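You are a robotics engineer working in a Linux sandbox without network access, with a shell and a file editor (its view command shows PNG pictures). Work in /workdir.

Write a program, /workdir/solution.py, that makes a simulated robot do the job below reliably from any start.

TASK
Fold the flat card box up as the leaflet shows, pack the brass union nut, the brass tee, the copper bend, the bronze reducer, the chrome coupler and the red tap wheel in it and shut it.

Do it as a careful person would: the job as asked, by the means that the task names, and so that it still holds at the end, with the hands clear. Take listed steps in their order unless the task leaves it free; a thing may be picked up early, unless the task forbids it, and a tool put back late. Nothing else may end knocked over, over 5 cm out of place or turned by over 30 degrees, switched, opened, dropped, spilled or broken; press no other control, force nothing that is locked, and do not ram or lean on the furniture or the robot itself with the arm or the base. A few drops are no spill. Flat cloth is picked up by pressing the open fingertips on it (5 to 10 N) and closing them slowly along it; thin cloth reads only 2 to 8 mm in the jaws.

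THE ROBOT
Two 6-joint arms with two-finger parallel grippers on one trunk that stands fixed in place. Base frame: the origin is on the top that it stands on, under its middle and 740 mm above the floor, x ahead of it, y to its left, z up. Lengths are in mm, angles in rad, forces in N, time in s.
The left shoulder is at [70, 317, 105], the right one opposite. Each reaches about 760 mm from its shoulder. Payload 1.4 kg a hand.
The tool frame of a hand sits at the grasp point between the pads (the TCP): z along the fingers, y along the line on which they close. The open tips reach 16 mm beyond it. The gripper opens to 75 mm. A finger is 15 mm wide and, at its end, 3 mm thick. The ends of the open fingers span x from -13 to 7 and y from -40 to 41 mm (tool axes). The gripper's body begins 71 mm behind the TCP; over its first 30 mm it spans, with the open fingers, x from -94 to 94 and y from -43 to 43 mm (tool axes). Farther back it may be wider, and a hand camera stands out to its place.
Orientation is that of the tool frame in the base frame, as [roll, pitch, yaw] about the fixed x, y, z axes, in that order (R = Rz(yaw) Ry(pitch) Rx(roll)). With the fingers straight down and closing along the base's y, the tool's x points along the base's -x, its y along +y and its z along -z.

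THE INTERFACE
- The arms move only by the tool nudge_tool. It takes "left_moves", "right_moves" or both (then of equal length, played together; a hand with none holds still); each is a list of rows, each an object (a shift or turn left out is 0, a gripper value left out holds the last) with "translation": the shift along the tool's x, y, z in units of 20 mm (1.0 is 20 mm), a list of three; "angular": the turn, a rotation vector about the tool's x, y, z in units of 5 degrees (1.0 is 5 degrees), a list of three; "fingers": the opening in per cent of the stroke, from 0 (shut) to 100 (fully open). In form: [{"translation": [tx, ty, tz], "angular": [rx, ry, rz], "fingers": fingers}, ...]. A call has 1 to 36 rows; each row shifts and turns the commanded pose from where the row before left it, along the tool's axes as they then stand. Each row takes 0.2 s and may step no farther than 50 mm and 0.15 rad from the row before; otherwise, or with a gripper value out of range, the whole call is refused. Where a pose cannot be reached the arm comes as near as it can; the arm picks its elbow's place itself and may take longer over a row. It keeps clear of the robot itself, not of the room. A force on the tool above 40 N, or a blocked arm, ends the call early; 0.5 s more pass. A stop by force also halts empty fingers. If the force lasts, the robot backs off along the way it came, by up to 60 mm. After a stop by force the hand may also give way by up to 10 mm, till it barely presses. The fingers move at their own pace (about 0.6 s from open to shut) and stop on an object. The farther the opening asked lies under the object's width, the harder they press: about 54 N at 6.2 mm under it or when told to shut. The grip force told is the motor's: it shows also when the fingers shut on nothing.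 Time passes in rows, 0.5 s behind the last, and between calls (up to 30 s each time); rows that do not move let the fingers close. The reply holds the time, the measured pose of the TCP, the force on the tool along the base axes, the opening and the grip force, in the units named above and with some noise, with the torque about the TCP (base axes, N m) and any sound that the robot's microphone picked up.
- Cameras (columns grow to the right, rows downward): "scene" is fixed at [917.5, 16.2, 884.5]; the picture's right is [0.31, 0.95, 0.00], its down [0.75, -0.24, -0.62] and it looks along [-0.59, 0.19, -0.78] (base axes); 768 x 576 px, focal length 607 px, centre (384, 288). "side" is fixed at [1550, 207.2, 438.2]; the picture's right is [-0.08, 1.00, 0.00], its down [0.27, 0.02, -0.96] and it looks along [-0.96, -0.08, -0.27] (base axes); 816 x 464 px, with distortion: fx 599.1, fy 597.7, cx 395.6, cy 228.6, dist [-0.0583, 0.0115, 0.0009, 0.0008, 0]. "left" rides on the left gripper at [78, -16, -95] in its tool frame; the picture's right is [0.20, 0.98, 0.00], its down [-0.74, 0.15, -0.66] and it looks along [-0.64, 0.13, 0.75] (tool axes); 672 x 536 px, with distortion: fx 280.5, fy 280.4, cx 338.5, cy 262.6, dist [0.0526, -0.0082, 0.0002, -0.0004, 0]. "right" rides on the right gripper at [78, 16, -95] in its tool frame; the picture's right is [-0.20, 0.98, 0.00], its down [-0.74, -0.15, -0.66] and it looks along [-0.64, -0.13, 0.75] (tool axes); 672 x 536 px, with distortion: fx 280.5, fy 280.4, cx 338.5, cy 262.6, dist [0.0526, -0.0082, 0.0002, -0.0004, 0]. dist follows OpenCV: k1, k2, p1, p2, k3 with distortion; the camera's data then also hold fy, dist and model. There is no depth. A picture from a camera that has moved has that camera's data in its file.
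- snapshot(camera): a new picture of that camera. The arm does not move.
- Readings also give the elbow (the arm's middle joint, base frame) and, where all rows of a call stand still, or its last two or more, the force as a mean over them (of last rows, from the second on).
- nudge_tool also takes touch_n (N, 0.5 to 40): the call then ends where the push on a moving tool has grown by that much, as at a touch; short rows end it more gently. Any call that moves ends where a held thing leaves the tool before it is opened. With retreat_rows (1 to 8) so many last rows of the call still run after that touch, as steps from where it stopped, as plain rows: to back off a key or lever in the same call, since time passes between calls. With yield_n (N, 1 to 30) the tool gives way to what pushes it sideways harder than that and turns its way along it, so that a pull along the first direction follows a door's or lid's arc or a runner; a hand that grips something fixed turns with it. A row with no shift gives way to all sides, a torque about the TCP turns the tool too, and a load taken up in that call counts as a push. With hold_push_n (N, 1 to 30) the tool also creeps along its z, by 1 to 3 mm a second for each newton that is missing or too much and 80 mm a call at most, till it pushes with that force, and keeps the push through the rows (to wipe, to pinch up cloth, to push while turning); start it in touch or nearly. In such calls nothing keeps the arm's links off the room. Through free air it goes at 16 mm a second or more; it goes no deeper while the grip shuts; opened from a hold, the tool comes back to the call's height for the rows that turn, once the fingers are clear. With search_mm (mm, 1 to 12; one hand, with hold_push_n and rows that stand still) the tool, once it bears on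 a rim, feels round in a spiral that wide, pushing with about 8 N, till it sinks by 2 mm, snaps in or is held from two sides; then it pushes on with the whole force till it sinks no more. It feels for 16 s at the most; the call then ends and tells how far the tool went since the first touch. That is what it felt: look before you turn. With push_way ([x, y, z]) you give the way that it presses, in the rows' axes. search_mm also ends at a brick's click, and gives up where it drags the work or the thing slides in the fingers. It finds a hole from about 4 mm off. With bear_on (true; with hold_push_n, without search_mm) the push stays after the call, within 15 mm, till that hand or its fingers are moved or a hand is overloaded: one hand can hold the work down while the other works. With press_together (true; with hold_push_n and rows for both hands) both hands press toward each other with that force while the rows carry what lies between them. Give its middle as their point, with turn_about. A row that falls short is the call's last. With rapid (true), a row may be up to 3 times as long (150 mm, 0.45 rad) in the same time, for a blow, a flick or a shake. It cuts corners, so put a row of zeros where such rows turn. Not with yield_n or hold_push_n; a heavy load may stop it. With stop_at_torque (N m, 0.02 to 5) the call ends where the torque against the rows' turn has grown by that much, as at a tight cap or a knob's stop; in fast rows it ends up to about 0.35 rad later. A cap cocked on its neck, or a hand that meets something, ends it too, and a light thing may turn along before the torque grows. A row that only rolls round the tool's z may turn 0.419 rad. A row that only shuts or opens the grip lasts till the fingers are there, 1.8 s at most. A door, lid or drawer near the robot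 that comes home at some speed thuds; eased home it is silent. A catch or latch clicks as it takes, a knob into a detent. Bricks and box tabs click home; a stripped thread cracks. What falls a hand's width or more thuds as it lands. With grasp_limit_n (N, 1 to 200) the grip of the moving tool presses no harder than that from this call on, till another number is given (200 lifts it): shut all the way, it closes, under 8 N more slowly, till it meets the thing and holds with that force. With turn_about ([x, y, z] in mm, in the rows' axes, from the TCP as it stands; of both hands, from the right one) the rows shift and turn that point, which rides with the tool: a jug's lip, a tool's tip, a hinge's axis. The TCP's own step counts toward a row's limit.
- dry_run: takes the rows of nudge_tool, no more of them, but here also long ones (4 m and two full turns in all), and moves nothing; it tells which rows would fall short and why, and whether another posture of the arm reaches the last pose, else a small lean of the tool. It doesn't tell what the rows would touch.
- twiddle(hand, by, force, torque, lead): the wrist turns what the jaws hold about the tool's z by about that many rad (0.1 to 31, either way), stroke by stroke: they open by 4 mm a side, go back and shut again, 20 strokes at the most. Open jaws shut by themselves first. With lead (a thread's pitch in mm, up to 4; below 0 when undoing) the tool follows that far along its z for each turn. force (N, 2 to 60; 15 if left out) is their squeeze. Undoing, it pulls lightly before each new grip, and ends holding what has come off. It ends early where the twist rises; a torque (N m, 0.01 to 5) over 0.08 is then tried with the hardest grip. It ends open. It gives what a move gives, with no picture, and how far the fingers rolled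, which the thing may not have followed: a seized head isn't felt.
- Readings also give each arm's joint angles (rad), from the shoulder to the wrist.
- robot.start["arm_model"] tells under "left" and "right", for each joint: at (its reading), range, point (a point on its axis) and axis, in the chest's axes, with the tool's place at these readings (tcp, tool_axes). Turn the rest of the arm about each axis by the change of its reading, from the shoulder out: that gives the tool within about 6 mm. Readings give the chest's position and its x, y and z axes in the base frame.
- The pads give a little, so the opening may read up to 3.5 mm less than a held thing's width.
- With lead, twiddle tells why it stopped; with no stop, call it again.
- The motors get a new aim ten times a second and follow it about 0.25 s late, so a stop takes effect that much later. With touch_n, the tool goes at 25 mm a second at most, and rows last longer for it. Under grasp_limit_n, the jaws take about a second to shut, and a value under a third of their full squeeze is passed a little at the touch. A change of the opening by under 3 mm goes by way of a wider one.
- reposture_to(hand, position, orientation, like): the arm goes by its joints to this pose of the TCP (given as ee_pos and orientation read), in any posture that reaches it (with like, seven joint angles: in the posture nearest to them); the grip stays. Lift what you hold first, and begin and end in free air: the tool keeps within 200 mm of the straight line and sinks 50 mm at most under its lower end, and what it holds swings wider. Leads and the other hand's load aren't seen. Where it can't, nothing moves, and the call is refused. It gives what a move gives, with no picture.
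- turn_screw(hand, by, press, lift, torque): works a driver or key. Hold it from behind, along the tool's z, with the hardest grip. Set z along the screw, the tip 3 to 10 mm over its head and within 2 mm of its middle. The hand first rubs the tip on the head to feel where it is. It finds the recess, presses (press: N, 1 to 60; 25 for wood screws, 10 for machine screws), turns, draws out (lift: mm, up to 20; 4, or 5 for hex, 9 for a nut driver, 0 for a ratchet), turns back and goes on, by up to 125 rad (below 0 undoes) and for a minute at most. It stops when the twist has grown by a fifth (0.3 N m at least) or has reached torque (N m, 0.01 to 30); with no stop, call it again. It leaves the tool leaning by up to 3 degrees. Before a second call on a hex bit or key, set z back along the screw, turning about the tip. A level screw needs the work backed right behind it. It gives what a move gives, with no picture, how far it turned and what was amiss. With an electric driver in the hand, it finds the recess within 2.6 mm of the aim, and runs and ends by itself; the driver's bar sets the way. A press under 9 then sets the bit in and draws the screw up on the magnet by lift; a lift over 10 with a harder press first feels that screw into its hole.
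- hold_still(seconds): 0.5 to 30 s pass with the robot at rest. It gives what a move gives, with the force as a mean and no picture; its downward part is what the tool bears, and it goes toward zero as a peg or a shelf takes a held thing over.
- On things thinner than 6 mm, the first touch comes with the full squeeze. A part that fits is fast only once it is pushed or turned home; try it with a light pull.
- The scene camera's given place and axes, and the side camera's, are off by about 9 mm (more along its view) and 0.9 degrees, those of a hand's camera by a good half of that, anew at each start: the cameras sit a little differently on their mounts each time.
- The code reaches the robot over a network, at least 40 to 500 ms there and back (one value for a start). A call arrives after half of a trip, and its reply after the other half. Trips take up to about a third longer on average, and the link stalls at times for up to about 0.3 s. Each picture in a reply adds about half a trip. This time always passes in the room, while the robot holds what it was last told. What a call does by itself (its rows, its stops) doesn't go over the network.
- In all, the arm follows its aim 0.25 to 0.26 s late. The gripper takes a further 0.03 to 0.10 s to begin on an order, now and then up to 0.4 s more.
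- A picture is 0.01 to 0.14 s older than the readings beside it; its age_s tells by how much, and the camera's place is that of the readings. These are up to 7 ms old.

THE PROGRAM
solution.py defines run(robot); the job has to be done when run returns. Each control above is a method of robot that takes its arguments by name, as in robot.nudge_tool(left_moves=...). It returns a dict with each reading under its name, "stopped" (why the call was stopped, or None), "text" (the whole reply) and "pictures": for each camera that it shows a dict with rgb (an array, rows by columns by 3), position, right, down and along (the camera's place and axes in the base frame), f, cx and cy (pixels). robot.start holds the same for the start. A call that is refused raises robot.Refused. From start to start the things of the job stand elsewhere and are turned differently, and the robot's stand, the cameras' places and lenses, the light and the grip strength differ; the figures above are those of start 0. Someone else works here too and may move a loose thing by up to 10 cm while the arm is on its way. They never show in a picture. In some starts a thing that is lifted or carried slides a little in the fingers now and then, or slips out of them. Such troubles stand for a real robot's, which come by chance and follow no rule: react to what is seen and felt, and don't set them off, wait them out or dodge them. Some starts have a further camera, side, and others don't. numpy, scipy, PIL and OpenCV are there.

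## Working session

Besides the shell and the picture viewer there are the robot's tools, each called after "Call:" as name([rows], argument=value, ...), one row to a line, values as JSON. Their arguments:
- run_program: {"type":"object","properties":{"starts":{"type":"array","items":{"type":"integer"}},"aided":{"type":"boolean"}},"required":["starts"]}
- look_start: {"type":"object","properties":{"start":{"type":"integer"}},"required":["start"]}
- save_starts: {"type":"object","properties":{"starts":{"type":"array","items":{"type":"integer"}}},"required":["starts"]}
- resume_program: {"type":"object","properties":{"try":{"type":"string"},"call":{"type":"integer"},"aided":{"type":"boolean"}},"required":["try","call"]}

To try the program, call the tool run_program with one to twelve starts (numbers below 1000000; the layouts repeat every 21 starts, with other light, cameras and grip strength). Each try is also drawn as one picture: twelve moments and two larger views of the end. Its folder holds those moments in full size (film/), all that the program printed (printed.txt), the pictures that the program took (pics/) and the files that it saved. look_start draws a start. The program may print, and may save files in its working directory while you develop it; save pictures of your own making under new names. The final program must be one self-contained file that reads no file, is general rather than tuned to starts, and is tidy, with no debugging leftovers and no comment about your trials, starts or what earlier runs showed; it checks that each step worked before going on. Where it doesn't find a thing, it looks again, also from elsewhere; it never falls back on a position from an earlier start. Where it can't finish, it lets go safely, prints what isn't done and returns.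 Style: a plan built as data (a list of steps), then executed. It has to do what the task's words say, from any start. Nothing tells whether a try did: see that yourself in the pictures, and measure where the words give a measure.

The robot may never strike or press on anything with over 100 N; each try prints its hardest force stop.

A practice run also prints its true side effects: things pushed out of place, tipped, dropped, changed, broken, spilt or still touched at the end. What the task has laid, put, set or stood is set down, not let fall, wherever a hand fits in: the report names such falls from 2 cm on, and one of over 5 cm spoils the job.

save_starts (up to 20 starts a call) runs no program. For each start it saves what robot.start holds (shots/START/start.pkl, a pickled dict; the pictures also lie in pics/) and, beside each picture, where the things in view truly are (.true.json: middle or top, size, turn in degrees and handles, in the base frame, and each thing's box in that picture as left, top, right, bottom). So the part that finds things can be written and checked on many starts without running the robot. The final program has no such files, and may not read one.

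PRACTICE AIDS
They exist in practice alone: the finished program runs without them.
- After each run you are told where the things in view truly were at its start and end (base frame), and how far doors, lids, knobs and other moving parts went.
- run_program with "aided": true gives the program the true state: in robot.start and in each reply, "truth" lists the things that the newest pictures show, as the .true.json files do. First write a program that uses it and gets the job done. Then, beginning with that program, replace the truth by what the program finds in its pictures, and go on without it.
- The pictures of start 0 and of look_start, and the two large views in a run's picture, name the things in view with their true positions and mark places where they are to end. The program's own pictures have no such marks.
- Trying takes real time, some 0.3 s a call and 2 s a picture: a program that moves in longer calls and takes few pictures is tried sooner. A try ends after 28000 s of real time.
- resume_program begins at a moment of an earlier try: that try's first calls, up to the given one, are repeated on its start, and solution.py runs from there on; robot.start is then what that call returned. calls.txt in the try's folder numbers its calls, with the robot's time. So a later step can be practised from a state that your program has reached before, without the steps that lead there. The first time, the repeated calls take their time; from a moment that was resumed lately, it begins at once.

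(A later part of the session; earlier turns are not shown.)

View /workdir/v/a.png

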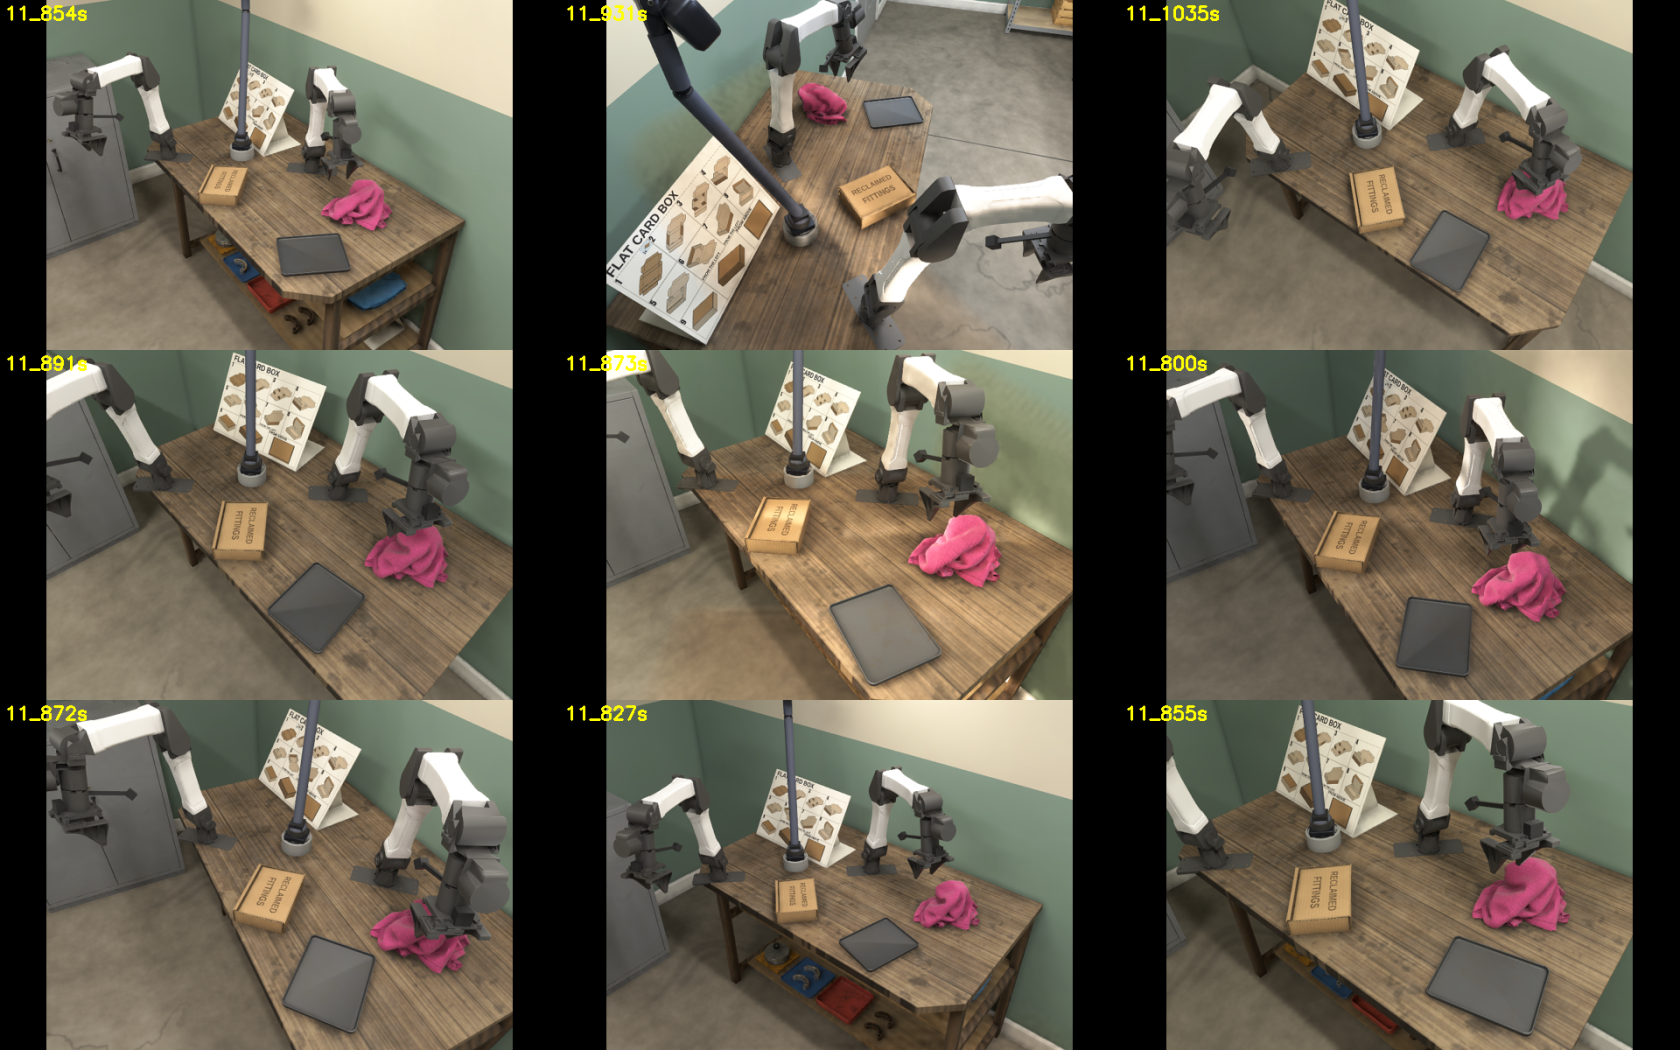

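Call:
run_program(starts=[5018,5019,5020,5021,5022,5023,5024,5025,5026])

```text
start 5018: the program ran to its end; ended at 972 s after 500 calls; force stops 0; side effects: none; picture: runs/096_start5018/film.png
truly, at the start (base frame, mm): flat card box middle [230.0, 86.0, 2.0], turned 68.0 degrees; brass union nut middle [473.0, 368.0, 12.0], turned -78.0 degrees; flat card box inside top [228.0, 87.0, 3.0], turned 68.0 degrees; brass tee middle [484.0, 307.0, 14.0], turned -78.0 degrees; copper bend middle [500.0, 238.0, 13.0], turned -78.0 degrees; bronze reducer middle [541.0, 382.0, 14.0], turned -78.0 degrees; chrome coupler middle [554.0, 321.0, 14.0], turned -78.0 degrees; red tap wheel middle [567.0, 261.0, 13.0], turned -78.0 degrees; pink t-shirt middle [323.0, 491.0, 33.0], its own corners (two of the hem, then the upper outer ends) [[380.0, 426.0, 2.0], [313.0, 468.0, 1.0], [384.0, 568.0, 1.0], [317.0, 393.0, 3.0]], the middle of its top edge [299.0, 590.0, 2.0], 17% lying open; flat card box left front ear middle [272.0, -60.0, 2.0], turned to -0.0 degrees (shut 90.0, open 0.0); flat card box right lid wing middle [104.0, 255.0, 2.0], turned to 0.0 degrees (shut 90.0, open 0.0); flat card box right back ear middle [191.0, 231.0, 2.0], turned to 0.0 degrees (shut 90.0, open 0.0); flat card box inner wall middle [362.0, 32.0, 2.0], turned to 0.0 degrees (shut 90.0, open 0.0); flat card box wall top middle [339.0, 42.0, 2.0], turned to -0.0 degrees (shut 90.0, open 0.0); flat card box left side middle [185.0, -24.0, 2.0], turned to 0.0 degrees (shut 90.0, open 0.0); flat card box right side middle [275.0, 196.0, 2.0], turned to 0.0 degrees (shut 90.0, open 0.0)
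truly, at the end (base frame, mm): flat card box middle [270.0, 6.0, 2.0], turned 1.0 degrees; brass union nut middle [217.0, 26.0, 11.0], turned 152.0 degrees; flat card box inside top [270.0, 7.0, 3.0], turned 1.0 degrees; brass tee middle [268.0, 25.0, 13.0], turned -176.0 degrees; copper bend middle [320.0, 23.0, 12.0], turned 177.0 degrees; bronze reducer middle [216.0, -17.0, 13.0], turned 177.0 degrees; chrome coupler middle [268.0, -23.0, 13.0], turned -179.0 degrees; red tap wheel middle [319.0, -20.0, 12.0], turned -168.0 degrees; pink t-shirt middle [323.0, 491.0, 33.0], its own corners (two of the hem, then the upper outer ends) [[380.0, 426.0, 2.0], [313.0, 468.0, 1.0], [384.0, 568.0, 1.0], [317.0, 393.0, 3.0]], the middle of its top edge [299.0, 590.0, 2.0], 17% lying open; fittings tray middle [523.0, 312.0, 6.0], turned -78.0 degrees; flat card box right back ear middle [341.0, 72.0, 24.0], turned to 91.1 degrees (shut 90.0, open 0.0); flat card box back wall middle [270.0, 76.0, 24.0], turned to 88.0 degrees (shut 90.0, open 0.0); flat card box right front ear middle [339.0, -60.0, 24.0], turned to 89.6 degrees (shut 90.0, open 0.0); flat card box wall top middle [271.0, -60.0, 47.0], turned to 89.5 degrees (shut 90.0, open 0.0); flat card box left back ear middle [199.0, 70.0, 24.0], turned to 91.1 degrees (shut 90.0, open 0.0); flat card box front wall middle [271.0, -64.0, 24.0], turned to 89.4 degrees (shut 90.0, open 0.0)
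truly, parts that move: flat card box left front ear turns from 90 (shut) to 0 (open) degrees: -0 at the start, -6.6 to 148.6 on the way, 89.6 at the end; flat card box right lid wing turns from 90 (shut) to 0 (open) degrees: 0 at the start, 0 to 168.3 on the way, 95.3 at the end; flat card box right back ear turns from 90 (shut) to 0 (open) degrees: 0 at the start, -1.3 to 172 on the way, 91.1 at the end; flat card box inner wall turns from 90 (shut) to 0 (open) degrees: 0 at the start, 0 to 109.5 on the way, 90.5 at the end; flat card box wall top turns from 90 (shut) to 0 (open) degrees: -0 at the start, -0 to 97.7 on the way, 89.5 at the end; flat card box left side turns from 90 (shut) to 0 (open) degrees: 0 at the start, 0 to 137.6 on the way, 89.7 at the end; flat card box right side turns from 90 (shut) to 0 (open) degrees: 0 at the start, 0 to 134.9 on the way, 89.2 at the end; flat card box front wall turns from 90 (shut) to 0 (open) degrees: -0 at the start, -0.4 to 91.7 on the way, 89.4 at the end
The box is folded, packed and shut.

start 5019: the program ran to its end; ended at 862 s after 495 calls; force stops 0; side effects: none; picture: runs/096_start5019/film.png
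truly, at the start (base frame, mm): flat card box middle [255.0, 144.0, 2.0], turned 40.0 degrees; brass union nut middle [527.0, 415.0, 12.0], turned -96.0 degrees; flat card box inside top [254.0, 145.0, 3.0], turned 40.0 degrees; brass tee middle [520.0, 353.0, 14.0], turned -96.0 degrees; copper bend middle [514.0, 283.0, 13.0], turned -96.0 degrees; bronze reducer middle [597.0, 408.0, 14.0], turned -96.0 degrees; chrome coupler middle [591.0, 346.0, 14.0], turned -96.0 degrees; red tap wheel middle [585.0, 284.0, 13.0], turned -96.0 degrees; pink t-shirt middle [361.0, 523.0, 35.0], its own corners (two of the hem, then the upper outer ends) [[415.0, 462.0, 2.0], [349.0, 503.0, 1.0], [419.0, 604.0, 1.0], [353.0, 428.0, 3.0]], the middle of its top edge [334.0, 625.0, 2.0], 17% lying open; flat card box right lid wing middle [223.0, 353.0, 2.0], turned to 0.0 degrees (shut 90.0, open 0.0); flat card box lid flap middle [89.0, 344.0, 2.0], turned to 0.0 degrees (shut 90.0, open 0.0); flat card box lid middle [141.0, 281.0, 2.0], turned to -0.0 degrees (shut 90.0, open 0.0); flat card box right back ear middle [289.0, 290.0, 2.0], turned to 0.0 degrees (shut 90.0, open 0.0); flat card box inner wall middle [346.0, 34.0, 2.0], turned to 0.0 degrees (shut 90.0, open 0.0); flat card box back wall middle [197.0, 214.0, 2.0], turned to -0.0 degrees (shut 90.0, open 0.0); flat card box left front ear middle [224.0, -5.0, 2.0], turned to -0.0 degrees (shut 90.0, open 0.0)
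truly, at the end (base frame, mm): flat card box middle [256.0, -7.0, 2.0], turned 1.0 degrees; brass union nut middle [199.0, 20.0, 11.0], turned 153.0 degrees; flat card box inside top [256.0, -5.0, 3.0], turned 1.0 degrees; brass tee middle [251.0, 15.0, 13.0], turned -175.0 degrees; copper bend middle [306.0, 17.0, 12.0], turned 179.0 degrees; bronze reducer middle [200.0, -20.0, 13.0], turned 151.0 degrees; chrome coupler middle [254.0, -29.0, 13.0], turned 177.0 degrees; red tap wheel middle [307.0, -28.0, 12.0], turned 170.0 degrees; pink t-shirt middle [361.0, 523.0, 35.0], its own corners (two of the hem, then the upper outer ends) [[415.0, 462.0, 2.0], [349.0, 503.0, 1.0], [419.0, 604.0, 1.0], [353.0, 428.0, 3.0]], the middle of its top edge [334.0, 625.0, 2.0], 17% lying open; fittings tray middle [560.0, 342.0, 6.0], turned -95.0 degrees; flat card box right back ear middle [326.0, 57.0, 24.0], turned to 96.1 degrees (shut 90.0, open 0.0); flat card box back wall middle [254.0, 63.0, 24.0], turned to 88.3 degrees (shut 90.0, open 0.0); flat card box right front ear middle [325.0, -72.0, 24.0], turned to 89.6 degrees (shut 90.0, open 0.0); flat card box wall top middle [257.0, -73.0, 47.0], turned to 82.3 degrees (shut 90.0, open 0.0); flat card box front wall middle [257.0, -76.0, 24.0], turned to 89.4 degrees (shut 90.0, open 0.0); flat card box inner wall middle [257.0, -69.0, 25.0], turned to 96.7 degrees (shut 90.0, open 0.0)
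truly, parts that move: flat card box right lid wing turns from 90 (shut) to 0 (open) degrees: 0 at the start, 0 to 168 on the way, 94.3 at the end; flat card box lid flap turns from 90 (shut) to 0 (open) degrees: 0 at the start, 0 to 104.7 on the way, 85.1 at the end; flat card box lid turns from 90 (shut) to 0 (open) degrees: -0 at the start, -1 to 94.7 on the way, 94.7 at the end; flat card box right back ear turns from 90 (shut) to 0 (open) degrees: 0 at the start, -1 to 172 on the way, 96.1 at the end; flat card box inner wall turns from 90 (shut) to 0 (open) degrees: 0 at the start, 0 to 110 on the way, 96.7 at the end; flat card box back wall turns from 90 (shut) to 0 (open) degrees: -0 at the start, -2.7 to 90.8 on the way, 88.3 at the end; flat card box left front ear turns from 90 (shut) to 0 (open) degrees: -0 at the start, -8.8 to 148.1 on the way, 89.6 at the end; flat card box wall top turns from 90 (shut) to 0 (open) degrees: -0 at the start, -0 to 98.8 on the way, 82.3 at the end
Not yet done: fold the inner wall down.
The box is folded, packed and shut.

start 5020: the program ran to its end; ended at 969 s after 498 calls; force stops 0; side effects: none; picture: runs/096_start5020/film.png
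truly, at the start (base frame, mm): flat card box middle [272.0, 98.0, 2.0], turned 25.0 degrees; brass union nut middle [571.0, 439.0, 12.0], turned -113.0 degrees; flat card box inside top [271.0, 99.0, 3.0], turned 25.0 degrees; brass tee middle [546.0, 382.0, 14.0], turned -113.0 degrees; copper bend middle [520.0, 317.0, 13.0], turned -113.0 degrees; bronze reducer middle [636.0, 412.0, 14.0], turned -113.0 degrees; chrome coupler middle [612.0, 354.0, 14.0], turned -113.0 degrees; red tap wheel middle [588.0, 297.0, 13.0], turned -113.0 degrees; pink t-shirt middle [361.0, 523.0, 35.0], its own corners (two of the hem, then the upper outer ends) [[415.0, 462.0, 2.0], [349.0, 503.0, 1.0], [419.0, 604.0, 1.0], [353.0, 428.0, 3.0]], the middle of its top edge [334.0, 625.0, 2.0], 17% lying open; flat card box lid flap middle [161.0, 333.0, 2.0], turned to 0.0 degrees (shut 90.0, open 0.0); flat card box inner wall middle [333.0, -32.0, 2.0], turned to 0.0 degrees (shut 90.0, open 0.0); flat card box wall top middle [322.0, -9.0, 2.0], turned to -0.0 degrees (shut 90.0, open 0.0); flat card box right lid wing middle [293.0, 308.0, 2.0], turned to 0.0 degrees (shut 90.0, open 0.0); flat card box left front ear middle [205.0, -38.0, 2.0], turned to -0.0 degrees (shut 90.0, open 0.0); flat card box front wall middle [311.0, 15.0, 2.0], turned to -0.0 degrees (shut 90.0, open 0.0); flat card box lid middle [196.0, 259.0, 2.0], turned to -0.0 degrees (shut 90.0, open 0.0)
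truly, at the end (base frame, mm): flat card box middle [272.0, 8.0, 2.0], turned 0.0 degrees; brass union nut middle [219.0, 33.0, 11.0], turned 129.0 degrees; flat card box inside top [272.0, 10.0, 3.0], turned 0.0 degrees; brass tee middle [271.0, 31.0, 13.0], turned 178.0 degrees; copper bend middle [325.0, 27.0, 12.0], turned 179.0 degrees; bronze reducer middle [218.0, -11.0, 13.0], turned 149.0 degrees; chrome coupler middle [271.0, -10.0, 13.0], turned 180.0 degrees; red tap wheel middle [322.0, -11.0, 12.0], turned 149.0 degrees; pink t-shirt middle [361.0, 523.0, 35.0], its own corners (two of the hem, then the upper outer ends) [[415.0, 462.0, 2.0], [349.0, 503.0, 1.0], [419.0, 604.0, 1.0], [353.0, 428.0, 3.0]], the middle of its top edge [334.0, 625.0, 2.0], 17% lying open; fittings tray middle [581.0, 364.0, 6.0], turned -113.0 degrees; flat card box right back ear middle [343.0, 74.0, 24.0], turned to 91.8 degrees (shut 90.0, open 0.0); flat card box back wall middle [271.0, 79.0, 24.0], turned to 87.6 degrees (shut 90.0, open 0.0); flat card box left back ear middle [200.0, 73.0, 24.0], turned to 91.4 degrees (shut 90.0, open 0.0); flat card box right front ear middle [340.0, -57.0, 24.0], turned to 89.6 degrees (shut 90.0, open 0.0); flat card box wall top middle [272.0, -58.0, 47.0], turned to 87.7 degrees (shut 90.0, open 0.0); flat card box front wall middle [272.0, -61.0, 24.0], turned to 89.3 degrees (shut 90.0, open 0.0)
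truly, parts that move: flat card box lid flap turns from 90 (shut) to 0 (open) degrees: 0 at the start, 0 to 108.4 on the way, 84.4 at the end; flat card box inner wall turns from 90 (shut) to 0 (open) degrees: 0 at the start, 0 to 109.5 on the way, 91.3 at the end; flat card box wall top turns from 90 (shut) to 0 (open) degrees: -0 at the start, -0 to 98.6 on the way, 87.7 at the end; flat card box right lid wing turns from 90 (shut) to 0 (open) degrees: 0 at the start, 0 to 168.8 on the way, 95.7 at the end; flat card box left front ear turns from 90 (shut) to 0 (open) degrees: -0 at the start, -8.5 to 147.4 on the way, 89.6 at the end; flat card box front wall turns from 90 (shut) to 0 (open) degrees: -0 at the start, -1 to 91.5 on the way, 89.3 at the end; flat card box lid turns from 90 (shut) to 0 (open) degrees: -0 at the start, -1.2 to 95.2 on the way, 95.2 at the end; flat card box right front ear turns from 90 (shut) to 0 (open) degrees: -0 at the start, -1.4 to 146.2 on the way, 89.6 at the end
The box is folded, packed and shut.

start 5021: the program ran to its end; ended at 935 s after 489 calls; force stops 0; side effects: none; picture: runs/096_start5021/film.png
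truly, at the start (base frame, mm): flat card box middle [251.0, 76.0, 2.0], turned 38.0 degrees; brass union nut middle [429.0, 251.0, 12.0], turned -39.0 degrees; flat card box inside top [250.0, 77.0, 3.0], turned 38.0 degrees; brass tee middle [476.0, 211.0, 14.0], turned -39.0 degrees; copper bend middle [531.0, 168.0, 13.0], turned -39.0 degrees; bronze reducer middle [473.0, 306.0, 14.0], turned -39.0 degrees; chrome coupler middle [521.0, 267.0, 14.0], turned -39.0 degrees; red tap wheel middle [569.0, 228.0, 13.0], turned -39.0 degrees; fittings tray middle [501.0, 242.0, 6.0], turned -39.0 degrees; flat card box right back ear middle [289.0, 221.0, 2.0], turned to 0.0 degrees (shut 90.0, open 0.0); flat card box right side middle [345.0, 149.0, 2.0], turned to 0.0 degrees (shut 90.0, open 0.0); flat card box right lid wing middle [226.0, 285.0, 2.0], turned to 0.0 degrees (shut 90.0, open 0.0); pink t-shirt middle [326.0, 487.0, 35.0], its own corners (two of the hem, then the upper outer ends) [[380.0, 427.0, 2.0], [313.0, 468.0, 1.0], [384.0, 568.0, 1.0], [317.0, 393.0, 3.0]], the middle of its top edge [298.0, 589.0, 2.0], 17% lying open; flat card box right front ear middle [403.0, 74.0, 2.0], turned to -0.0 degrees (shut 90.0, open 0.0); flat card box back wall middle [195.0, 148.0, 2.0], turned to -0.0 degrees (shut 90.0, open 0.0); flat card box inner wall middle [339.0, -37.0, 2.0], turned to 0.0 degrees (shut 90.0, open 0.0)
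truly, at the end (base frame, mm): flat card box middle [268.0, 3.0, 2.0], turned 1.0 degrees; brass union nut middle [214.0, 23.0, 11.0], turned -150.0 degrees; flat card box inside top [268.0, 5.0, 3.0], turned 1.0 degrees; brass tee middle [265.0, 30.0, 13.0], turned -88.0 degrees; copper bend middle [318.0, 21.0, 12.0], turned -89.0 degrees; bronze reducer middle [214.0, -21.0, 13.0], turned -147.0 degrees; chrome coupler middle [265.0, -23.0, 13.0], turned -88.0 degrees; red tap wheel middle [318.0, -19.0, 12.0], turned -134.0 degrees; pink t-shirt middle [326.0, 487.0, 35.0], its own corners (two of the hem, then the upper outer ends) [[380.0, 427.0, 2.0], [313.0, 468.0, 1.0], [384.0, 568.0, 1.0], [317.0, 393.0, 3.0]], the middle of its top edge [298.0, 589.0, 2.0], 17% lying open; fittings tray middle [502.0, 231.0, 6.0], turned -38.0 degrees; flat card box right back ear middle [337.0, 69.0, 24.0], turned to 93.5 degrees (shut 90.0, open 0.0); flat card box back wall middle [266.0, 73.0, 24.0], turned to 87.9 degrees (shut 90.0, open 0.0); flat card box right front ear middle [337.0, -61.0, 24.0], turned to 89.6 degrees (shut 90.0, open 0.0); flat card box wall top middle [269.0, -63.0, 47.0], turned to 87.9 degrees (shut 90.0, open 0.0); flat card box front wall middle [269.0, -67.0, 24.0], turned to 89.3 degrees (shut 90.0, open 0.0); flat card box left back ear middle [195.0, 65.0, 24.0], turned to 93.4 degrees (shut 90.0, open 0.0)
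truly, parts that move: flat card box right back ear turns from 90 (shut) to 0 (open) degrees: 0 at the start, -1.4 to 172 on the way, 93.5 at the end; flat card box right side turns from 90 (shut) to 0 (open) degrees: 0 at the start, 0 to 135.1 on the way, 89.2 at the end; flat card box right lid wing turns from 90 (shut) to 0 (open) degrees: 0 at the start, 0 to 166.9 on the way, 94.8 at the end; flat card box right front ear turns from 90 (shut) to 0 (open) degrees: -0 at the start, -1.7 to 150.6 on the way, 89.6 at the end; flat card box back wall turns from 90 (shut) to 0 (open) degrees: -0 at the start, -4.5 to 90.9 on the way, 87.9 at the end; flat card box inner wall turns from 90 (shut) to 0 (open) degrees: 0 at the start, 0 to 108.4 on the way, 91.2 at the end; flat card box wall top turns from 90 (shut) to 0 (open) degrees: -0 at the start, -0 to 97.7 on the way, 87.9 at the end; flat card box lid turns from 90 (shut) to 0 (open) degrees: -0 at the start, -1.4 to 95 on the way, 95 at the end
The box is folded, packed and shut.

start 5022: the program ran to its end; ended at 841 s after 488 calls; force stops 0; side effects: none; picture: runs/096_start5022/film.png
truly, at the start (base frame, mm): flat card box middle [226.0, 109.0, 2.0], turned 52.0 degrees; brass union nut middle [406.0, 317.0, 12.0], turned -44.0 degrees; flat card box inside top [225.0, 110.0, 3.0], turned 52.0 degrees; brass tee middle [449.0, 272.0, 14.0], turned -44.0 degrees; copper bend middle [501.0, 225.0, 13.0], turned -44.0 degrees; bronze reducer middle [455.0, 367.0, 14.0], turned -44.0 degrees; chrome coupler middle [499.0, 324.0, 14.0], turned -44.0 degrees; red tap wheel middle [544.0, 280.0, 13.0], turned -44.0 degrees; fittings tray middle [477.0, 301.0, 6.0], turned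 -44.0 degrees; flat card box right side middle [300.0, 203.0, 2.0], turned to 0.0 degrees (shut 90.0, open 0.0); flat card box right front ear middle [374.0, 145.0, 2.0], turned to -0.0 degrees (shut 90.0, open 0.0); flat card box right back ear middle [228.0, 259.0, 2.0], turned to 0.0 degrees (shut 90.0, open 0.0); pink t-shirt middle [326.0, 487.0, 35.0], its own corners (two of the hem, then the upper outer ends) [[380.0, 427.0, 2.0], [313.0, 468.0, 1.0], [384.0, 568.0, 1.0], [317.0, 393.0, 3.0]], the middle of its top edge [298.0, 589.0, 2.0], 17% lying open; flat card box right lid wing middle [150.0, 306.0, 2.0], turned to 0.0 degrees (shut 90.0, open 0.0); flat card box front wall middle [299.0, 52.0, 2.0], turned to -0.0 degrees (shut 90.0, open 0.0); flat card box wall top middle [319.0, 37.0, 2.0], turned to -0.0 degrees (shut 90.0, open 0.0)
truly, at the end (base frame, mm): flat card box middle [262.0, -1.0, 2.0], turned 0.0 degrees; brass union nut middle [210.0, 18.0, 11.0], turned -150.0 degrees; flat card box inside top [262.0, 1.0, 3.0], turned 0.0 degrees; brass tee middle [261.0, 22.0, 13.0], turned -91.0 degrees; copper bend middle [311.0, 15.0, 12.0], turned -87.0 degrees; bronze reducer middle [210.0, -24.0, 13.0], turned -151.0 degrees; chrome coupler middle [259.0, -24.0, 13.0], turned -89.0 degrees; red tap wheel middle [312.0, -24.0, 12.0], turned -148.0 degrees; pink t-shirt middle [326.0, 487.0, 35.0], its own corners (two of the hem, then the upper outer ends) [[380.0, 427.0, 2.0], [313.0, 468.0, 1.0], [384.0, 568.0, 1.0], [317.0, 393.0, 3.0]], the middle of its top edge [298.0, 589.0, 2.0], 17% lying open; fittings tray middle [481.0, 290.0, 6.0], turned -44.0 degrees; flat card box right back ear middle [333.0, 63.0, 24.0], turned to 95.8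 degrees (shut 90.0, open 0.0); flat card box back wall middle [261.0, 69.0, 24.0], turned to 88.2 degrees (shut 90.0, open 0.0); flat card box right front ear middle [330.0, -66.0, 24.0], turned to 89.6 degrees (shut 90.0, open 0.0); flat card box wall top middle [262.0, -67.0, 47.0], turned to 88.6 degrees (shut 90.0, open 0.0); flat card box front wall middle [262.0, -70.0, 24.0], turned to 89.4 degrees (shut 90.0, open 0.0); flat card box inner wall middle [262.0, -63.0, 25.0], turned to 91.7 degrees (shut 90.0, open 0.0)
truly, parts that move: flat card box right side turns from 90 (shut) to 0 (open) degrees: 0 at the start, 0 to 135 on the way, 89.2 at the end; flat card box right front ear turns from 90 (shut) to 0 (open) degrees: -0 at the start, -1.5 to 149.4 on the way, 89.6 at the end; flat card box right back ear turns from 90 (shut) to 0 (open) degrees: 0 at the start, -1.4 to 172 on the way, 95.8 at the end; flat card box right lid wing turns from 90 (shut) to 0 (open) degrees: 0 at the start, 0 to 167.8 on the way, 94.5 at the end; flat card box front wall turns from 90 (shut) to 0 (open) degrees: -0 at the start, -0.3 to 92.2 on the way, 89.4 at the end; flat card box wall top turns from 90 (shut) to 0 (open) degrees: -0 at the start, -0 to 97.4 on the way, 88.6 at the end; flat card box left front ear turns from 90 (shut) to 0 (open) degrees: -0 at the start, -12.2 to 147.3 on the way, 89.6 at the end; flat card box back wall turns from 90 (shut) to 0 (open) degrees: -0 at the start, -2.1 to 90.9 on the way, 88.2 at the end
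The box is folded, packed and shut.

start 5023: the program ran to its end; ended at 951 s after 489 calls; force stops 0; side effects: none; picture: runs/096_start5023/film.png
truly, at the start (base frame, mm): flat card box middle [222.0, 78.0, 2.0], turned 48.0 degrees; brass union nut middle [567.0, 377.0, 12.0], turned -166.0 degrees; flat card box inside top [221.0, 79.0, 3.0], turned 48.0 degrees; brass tee middle [507.0, 363.0, 14.0], turned -166.0 degrees; copper bend middle [439.0, 344.0, 13.0], turned -166.0 degrees; bronze reducer middle [584.0, 309.0, 14.0], turned -166.0 degrees; chrome coupler middle [524.0, 293.0, 14.0], turned -166.0 degrees; red tap wheel middle [464.0, 278.0, 13.0], turned -166.0 degrees; pink t-shirt middle [320.0, 494.0, 32.0], its own corners (two of the hem, then the upper outer ends) [[380.0, 427.0, 2.0], [313.0, 469.0, 1.0], [384.0, 569.0, 1.0], [318.0, 393.0, 3.0]], the middle of its top edge [299.0, 590.0, 2.0], 17% lying open; flat card box inner wall middle [329.0, -17.0, 2.0], turned to 0.0 degrees (shut 90.0, open 0.0); flat card box left front ear middle [213.0, -73.0, 2.0], turned to -0.0 degrees (shut 90.0, open 0.0); flat card box wall top middle [310.0, 0.0, 2.0], turned to -0.0 degrees (shut 90.0, open 0.0); flat card box front wall middle [290.0, 17.0, 2.0], turned to -0.0 degrees (shut 90.0, open 0.0); flat card box right lid wing middle [160.0, 280.0, 2.0], turned to 0.0 degrees (shut 90.0, open 0.0); flat card box left side middle [142.0, -10.0, 2.0], turned to 0.0 degrees (shut 90.0, open 0.0); flat card box right front ear middle [372.0, 104.0, 2.0], turned to -0.0 degrees (shut 90.0, open 0.0)
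truly, at the end (base frame, mm): flat card box middle [261.0, -3.0, 2.0], turned 1.0 degrees; brass union nut middle [206.0, 24.0, 11.0], turned 89.0 degrees; flat card box inside top [261.0, -1.0, 3.0], turned 1.0 degrees; brass tee middle [258.0, 24.0, 13.0], turned 91.0 degrees; copper bend middle [311.0, 23.0, 12.0], turned 92.0 degrees; bronze reducer middle [208.0, -22.0, 13.0], turned 90.0 degrees; chrome coupler middle [259.0, -29.0, 13.0], turned 90.0 degrees; red tap wheel middle [311.0, -25.0, 12.0], turned 96.0 degrees; pink t-shirt middle [320.0, 494.0, 32.0], its own corners (two of the hem, then the upper outer ends) [[380.0, 427.0, 2.0], [313.0, 469.0, 1.0], [384.0, 569.0, 1.0], [318.0, 393.0, 3.0]], the middle of its top edge [299.0, 590.0, 2.0], 17% lying open; fittings tray middle [518.0, 319.0, 6.0], turned -165.0 degrees; flat card box right back ear middle [331.0, 64.0, 24.0], turned to 90.8 degrees (shut 90.0, open 0.0); flat card box right front ear middle [331.0, -67.0, 24.0], turned to 89.6 degrees (shut 90.0, open 0.0); flat card box wall top middle [263.0, -69.0, 47.0], turned to 88.3 degrees (shut 90.0, open 0.0); flat card box back wall middle [260.0, 67.0, 24.0], turned to 87.5 degrees (shut 90.0, open 0.0); flat card box front wall middle [263.0, -72.0, 24.0], turned to 89.4 degrees (shut 90.0, open 0.0); flat card box inner wall middle [262.0, -65.0, 25.0], turned to 91.3 degrees (shut 90.0, open 0.0)
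truly, parts that move: flat card box inner wall turns from 90 (shut) to 0 (open) degrees: 0 at the start, 0 to 109 on the way, 91.3 at the end; flat card box left front ear turns from 90 (shut) to 0 (open) degrees: -0 at the start, -5 to 146.7 on the way, 89.6 at the end; flat card box wall top turns from 90 (shut) to 0 (open) degrees: -0 at the start, -0 to 97.1 on the way, 88.3 at the end; flat card box front wall turns from 90 (shut) to 0 (open) degrees: -0 at the start, -0.4 to 91.6 on the way, 89.4 at the end; flat card box right lid wing turns from 90 (shut) to 0 (open) degrees: 0 at the start, 0 to 169.1 on the way, 95.9 at the end; flat card box left side turns from 90 (shut) to 0 (open) degrees: 0 at the start, 0 to 136.8 on the way, 89.2 at the end; flat card box right front ear turns from 90 (shut) to 0 (open) degrees: -0 at the start, -0.8 to 151.5 on the way, 89.6 at the end; flat card box right back ear turns from 90 (shut) to 0 (open) degrees: 0 at the start, -0.8 to 172 on the way, 90.8 at the end
The box is folded, packed and shut.

start 5024: the program ran to its end; ended at 882 s after 482 calls; force stops 0; side effects: none; picture: runs/096_start5024/film.png
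truly, at the start (base frame, mm): flat card box middle [237.0, 87.0, 2.0], turned 55.0 degrees; brass union nut middle [442.0, 268.0, 12.0], turned -14.0 degrees; flat card box inside top [235.0, 88.0, 3.0], turned 55.0 degrees; brass tee middle [502.0, 252.0, 14.0], turned -14.0 degrees; copper bend middle [570.0, 237.0, 13.0], turned -14.0 degrees; bronze reducer middle [459.0, 336.0, 14.0], turned -14.0 degrees; chrome coupler middle [519.0, 321.0, 14.0], turned -14.0 degrees; red tap wheel middle [579.0, 307.0, 13.0], turned -14.0 degrees; pink t-shirt middle [324.0, 489.0, 34.0], its own corners (two of the hem, then the upper outer ends) [[380.0, 427.0, 2.0], [313.0, 468.0, 1.0], [384.0, 568.0, 1.0], [317.0, 393.0, 3.0]], the middle of its top edge [298.0, 589.0, 2.0], 17% lying open; flat card box left front ear middle [246.0, -65.0, 2.0], turned to -0.0 degrees (shut 90.0, open 0.0); flat card box inner wall middle [354.0, 5.0, 2.0], turned to 0.0 degrees (shut 90.0, open 0.0); flat card box wall top middle [333.0, 19.0, 2.0], turned to -0.0 degrees (shut 90.0, open 0.0); flat card box right lid wing middle [150.0, 280.0, 2.0], turned to 0.0 degrees (shut 90.0, open 0.0); flat card box front wall middle [312.0, 34.0, 2.0], turned to -0.0 degrees (shut 90.0, open 0.0); flat card box left side middle [168.0, -11.0, 2.0], turned to 0.0 degrees (shut 90.0, open 0.0); flat card box right back ear middle [230.0, 236.0, 2.0], turned to 0.0 degrees (shut 90.0, open 0.0)
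truly, at the end (base frame, mm): flat card box middle [265.0, 3.0, 2.0], turned 1.0 degrees; brass union nut middle [213.0, 25.0, 11.0], turned -117.0 degrees; flat card box inside top [265.0, 5.0, 3.0], turned 1.0 degrees; brass tee middle [262.0, 33.0, 13.0], turned -90.0 degrees; copper bend middle [314.0, 26.0, 12.0], turned -88.0 degrees; bronze reducer middle [211.0, -14.0, 13.0], turned -117.0 degrees; chrome coupler middle [263.0, -24.0, 13.0], turned -89.0 degrees; red tap wheel middle [314.0, -19.0, 12.0], turned -114.0 degrees; pink t-shirt middle [324.0, 489.0, 34.0], its own corners (two of the hem, then the upper outer ends) [[380.0, 427.0, 2.0], [313.0, 468.0, 1.0], [384.0, 568.0, 1.0], [317.0, 393.0, 3.0]], the middle of its top edge [298.0, 589.0, 2.0], 17% lying open; fittings tray middle [512.0, 287.0, 6.0], turned -13.0 degrees; flat card box right back ear middle [335.0, 69.0, 24.0], turned to 94.4 degrees (shut 90.0, open 0.0); flat card box back wall middle [263.0, 73.0, 24.0], turned to 88.0 degrees (shut 90.0, open 0.0); flat card box right front ear middle [334.0, -61.0, 24.0], turned to 89.6 degrees (shut 90.0, open 0.0); flat card box wall top middle [266.0, -63.0, 47.0], turned to 87.8 degrees (shut 90.0, open 0.0); flat card box front wall middle [266.0, -66.0, 24.0], turned to 89.3 degrees (shut 90.0, open 0.0); flat card box left back ear middle [192.0, 66.0, 24.0], turned to 94.3 degrees (shut 90.0, open 0.0)
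truly, parts that move: flat card box left front ear turns from 90 (shut) to 0 (open) degrees: -0 at the start, -8.9 to 147.3 on the way, 89.6 at the end; flat card box inner wall turns from 90 (shut) to 0 (open) degrees: 0 at the start, 0 to 110.2 on the way, 91.3 at the end; flat card box wall top turns from 90 (shut) to 0 (open) degrees: -0 at the start, -0 to 98.5 on the way, 87.8 at the end; flat card box right lid wing turns from 90 (shut) to 0 (open) degrees: 0 at the start, 0 to 169.4 on the way, 95.7 at the end; flat card box front wall turns from 90 (shut) to 0 (open) degrees: -0 at the start, -0.8 to 91.6 on the way, 89.3 at the end; flat card box left side turns from 90 (shut) to 0 (open) degrees: 0 at the start, 0 to 138.7 on the way, 89.2 at the end; flat card box right back ear turns from 90 (shut) to 0 (open) degrees: 0 at the start, -1.3 to 172 on the way, 94.4 at the end; flat card box right side turns from 90 (shut) to 0 (open) degrees: 0 at the start, 0 to 135.4 on the way, 89.2 at the end
The box is folded, packed and shut.

start 5025: the program ran to its end; ended at 987 s after 555 calls; force stops 0; side effects: none; picture: runs/096_start5025/film.png
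truly, at the start (base frame, mm): flat card box middle [213.0, 71.0, 2.0], turned 32.0 degrees; brass union nut middle [608.0, 348.0, 12.0], turned 157.0 degrees; flat card box inside top [212.0, 73.0, 3.0], turned 32.0 degrees; brass tee middle [552.0, 374.0, 14.0], turned 157.0 degrees; copper bend middle [487.0, 401.0, 13.0], turned 156.0 degrees; bronze reducer middle [580.0, 284.0, 14.0], turned 157.0 degrees; chrome coupler middle [523.0, 309.0, 14.0], turned 157.0 degrees; red tap wheel middle [466.0, 333.0, 13.0], turned 157.0 degrees; pink t-shirt middle [323.0, 490.0, 34.0], its own corners (two of the hem, then the upper outer ends) [[380.0, 427.0, 2.0], [313.0, 468.0, 1.0], [384.0, 568.0, 1.0], [317.0, 393.0, 3.0]], the middle of its top edge [298.0, 589.0, 2.0], 17% lying open; flat card box inner wall middle [288.0, -51.0, 2.0], turned to 0.0 degrees (shut 90.0, open 0.0); flat card box wall top middle [275.0, -29.0, 2.0], turned to -0.0 degrees (shut 90.0, open 0.0); flat card box front wall middle [261.0, -7.0, 2.0], turned to -0.0 degrees (shut 90.0, open 0.0); flat card box left front ear middle [161.0, -71.0, 2.0], turned to -0.0 degrees (shut 90.0, open 0.0); flat card box right lid wing middle [210.0, 282.0, 2.0], turned to 0.0 degrees (shut 90.0, open 0.0); flat card box lid flap middle [76.0, 293.0, 2.0], turned to 0.0 degrees (shut 90.0, open 0.0); flat card box right front ear middle [364.0, 54.0, 2.0], turned to -0.0 degrees (shut 90.0, open 0.0)
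truly, at the end (base frame, mm): flat card box middle [271.0, -11.0, 2.0], turned 0.0 degrees; brass union nut middle [217.0, -53.0, 11.0], turned 30.0 degrees; flat card box inside top [271.0, -9.0, 3.0], turned 0.0 degrees; brass tee middle [271.0, -47.0, 13.0], turned 88.0 degrees; copper bend middle [324.0, -27.0, 12.0], turned 89.0 degrees; bronze reducer middle [322.0, 11.0, 13.0], turned 64.0 degrees; chrome coupler middle [243.0, -33.0, 13.0], turned 86.0 degrees; red tap wheel middle [219.0, 13.0, 12.0], turned 60.0 degrees; pink t-shirt middle [323.0, 490.0, 34.0], its own corners (two of the hem, then the upper outer ends) [[380.0, 427.0, 2.0], [313.0, 468.0, 1.0], [384.0, 568.0, 1.0], [317.0, 393.0, 3.0]], the middle of its top edge [298.0, 589.0, 2.0], 17% lying open; fittings tray middle [536.0, 334.0, 6.0], turned 157.0 degrees; flat card box right back ear middle [342.0, 55.0, 24.0], turned to 90.6 degrees (shut 90.0, open 0.0); flat card box back wall middle [271.0, 60.0, 24.0], turned to 86.8 degrees (shut 90.0, open 0.0); flat card box wall top middle [272.0, -77.0, 47.0], turned to 87.6 degrees (shut 90.0, open 0.0); flat card box right front ear middle [340.0, -76.0, 25.0], turned to 89.6 degrees (shut 90.0, open 0.0); flat card box front wall middle [272.0, -80.0, 24.0], turned to 89.3 degrees (shut 90.0, open 0.0); flat card box lid flap middle [272.0, -68.0, 41.0], turned to 90.5 degrees (shut 90.0, open 0.0)
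truly, parts that move: flat card box inner wall turns from 90 (shut) to 0 (open) degrees: 0 at the start, 0 to 109.3 on the way, 91.5 at the end; flat card box wall top turns from 90 (shut) to 0 (open) degrees: -0 at the start, -0 to 98.5 on the way, 87.6 at the end; flat card box front wall turns from 90 (shut) to 0 (open) degrees: -0 at the start, -0.9 to 92.2 on the way, 89.3 at the end; flat card box left front ear turns from 90 (shut) to 0 (open) degrees: -0 at the start, -4.6 to 146.5 on the way, 89.6 at the end; flat card box right lid wing turns from 90 (shut) to 0 (open) degrees: 0 at the start, 0 to 168.3 on the way, 94.7 at the end; flat card box lid flap turns from 90 (shut) to 0 (open) degrees: 0 at the start, 0 to 105 on the way, 90.5 at the end; flat card box right front ear turns from 90 (shut) to 0 (open) degrees: -0 at the start, -3 to 146.2 on the way, 89.6 at the end; flat card box right back ear turns from 90 (shut) to 0 (open) degrees: 0 at the start, -1.2 to 171.7 on the way, 90.6 at the end
Not yet done: press the lid home.
Not yet done: press the lid home.
Not yet done: press the lid home.
Not yet done: press the lid home.
Stopped, as the step 'press the lid home' does not work. Not done: press the lid home; take the hands away.

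start 5026: the program ran to its end; ended at 955 s after 494 calls; force stops 0; side effects: none; picture: runs/096_start5026/film.png
truly, at the start (base frame, mm): flat card box middle [224.0, 87.0, 2.0], turned 27.0 degrees; brass union nut middle [450.0, 295.0, 12.0], turned -51.0 degrees; flat card box inside top [223.0, 88.0, 3.0], turned 27.0 degrees; brass tee middle [488.0, 245.0, 14.0], turned -51.0 degrees; copper bend middle [533.0, 192.0, 13.0], turned -51.0 degrees; bronze reducer middle [504.0, 339.0, 14.0], turned -51.0 degrees; chrome coupler middle [543.0, 291.0, 14.0], turned -51.0 degrees; red tap wheel middle [582.0, 242.0, 13.0], turned -51.0 degrees; fittings tray middle [519.0, 270.0, 6.0], turned -51.0 degrees; flat card box right back ear middle [289.0, 222.0, 2.0], turned to 0.0 degrees (shut 90.0, open 0.0); flat card box right lid wing middle [240.0, 298.0, 2.0], turned to 0.0 degrees (shut 90.0, open 0.0); flat card box right side middle [331.0, 140.0, 2.0], turned to 0.0 degrees (shut 90.0, open 0.0); pink t-shirt middle [326.0, 487.0, 35.0], its own corners (two of the hem, then the upper outer ends) [[380.0, 427.0, 2.0], [313.0, 468.0, 1.0], [384.0, 568.0, 1.0], [317.0, 393.0, 3.0]], the middle of its top edge [298.0, 589.0, 2.0], 17% lying open; flat card box right front ear middle [373.0, 56.0, 2.0], turned to -0.0 degrees (shut 90.0, open 0.0); flat card box back wall middle [183.0, 169.0, 2.0], turned to -0.0 degrees (shut 90.0, open 0.0); flat card box lid middle [144.0, 246.0, 2.0], turned to -0.0 degrees (shut 90.0, open 0.0)
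truly, at the end (base frame, mm): flat card box middle [264.0, -4.0, 2.0], turned 2.0 degrees; brass union nut middle [207.0, 13.0, 11.0], turned -154.0 degrees; flat card box inside top [264.0, -2.0, 3.0], turned 2.0 degrees; brass tee middle [261.0, 22.0, 13.0], turned -90.0 degrees; copper bend middle [312.0, 20.0, 12.0], turned -88.0 degrees; bronze reducer middle [210.0, -24.0, 13.0], turned -149.0 degrees; chrome coupler middle [263.0, -29.0, 13.0], turned -92.0 degrees; red tap wheel middle [313.0, -22.0, 12.0], turned -148.0 degrees; pink t-shirt middle [326.0, 487.0, 35.0], its own corners (two of the hem, then the upper outer ends) [[380.0, 427.0, 2.0], [313.0, 468.0, 1.0], [384.0, 568.0, 1.0], [317.0, 393.0, 3.0]], the middle of its top edge [298.0, 589.0, 2.0], 17% lying open; fittings tray middle [519.0, 267.0, 6.0], turned -51.0 degrees; flat card box right back ear middle [334.0, 63.0, 24.0], turned to 92.9 degrees (shut 90.0, open 0.0); flat card box back wall middle [262.0, 66.0, 24.0], turned to 87.8 degrees (shut 90.0, open 0.0); flat card box wall top middle [266.0, -70.0, 47.0], turned to 88.7 degrees (shut 90.0, open 0.0); flat card box right front ear middle [334.0, -68.0, 24.0], turned to 89.6 degrees (shut 90.0, open 0.0); flat card box front wall middle [266.0, -73.0, 24.0], turned to 89.3 degrees (shut 90.0, open 0.0); flat card box inner wall middle [266.0, -66.0, 25.0], turned to 90.4 degrees (shut 90.0, open 0.0)
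truly, parts that move: flat card box right back ear turns from 90 (shut) to 0 (open) degrees: 0 at the start, -1.3 to 172 on the way, 92.9 at the end; flat card box right lid wing turns from 90 (shut) to 0 (open) degrees: 0 at the start, 0 to 169.6 on the way, 96.1 at the end; flat card box right side turns from 90 (shut) to 0 (open) degrees: 0 at the start, 0 to 135.6 on the way, 89.3 at the end; flat card box right front ear turns from 90 (shut) to 0 (open) degrees: -0 at the start, -2.5 to 151.9 on the way, 89.6 at the end; flat card box back wall turns from 90 (shut) to 0 (open) degrees: -0 at the start, -6.9 to 90.9 on the way, 87.8 at the end; flat card box lid turns from 90 (shut) to 0 (open) degrees: -0 at the start, -0.9 to 95.1 on the way, 95.1 at the end; flat card box inner wall turns from 90 (shut) to 0 (open) degrees: 0 at the start, 0 to 110.4 on the way, 90.4 at the end; flat card box lid flap turns from 90 (shut) to 0 (open) degrees: 0 at the start, 0 to 105.5 on the way, 84.6 at the end
The box is folded, packed and shut.
```

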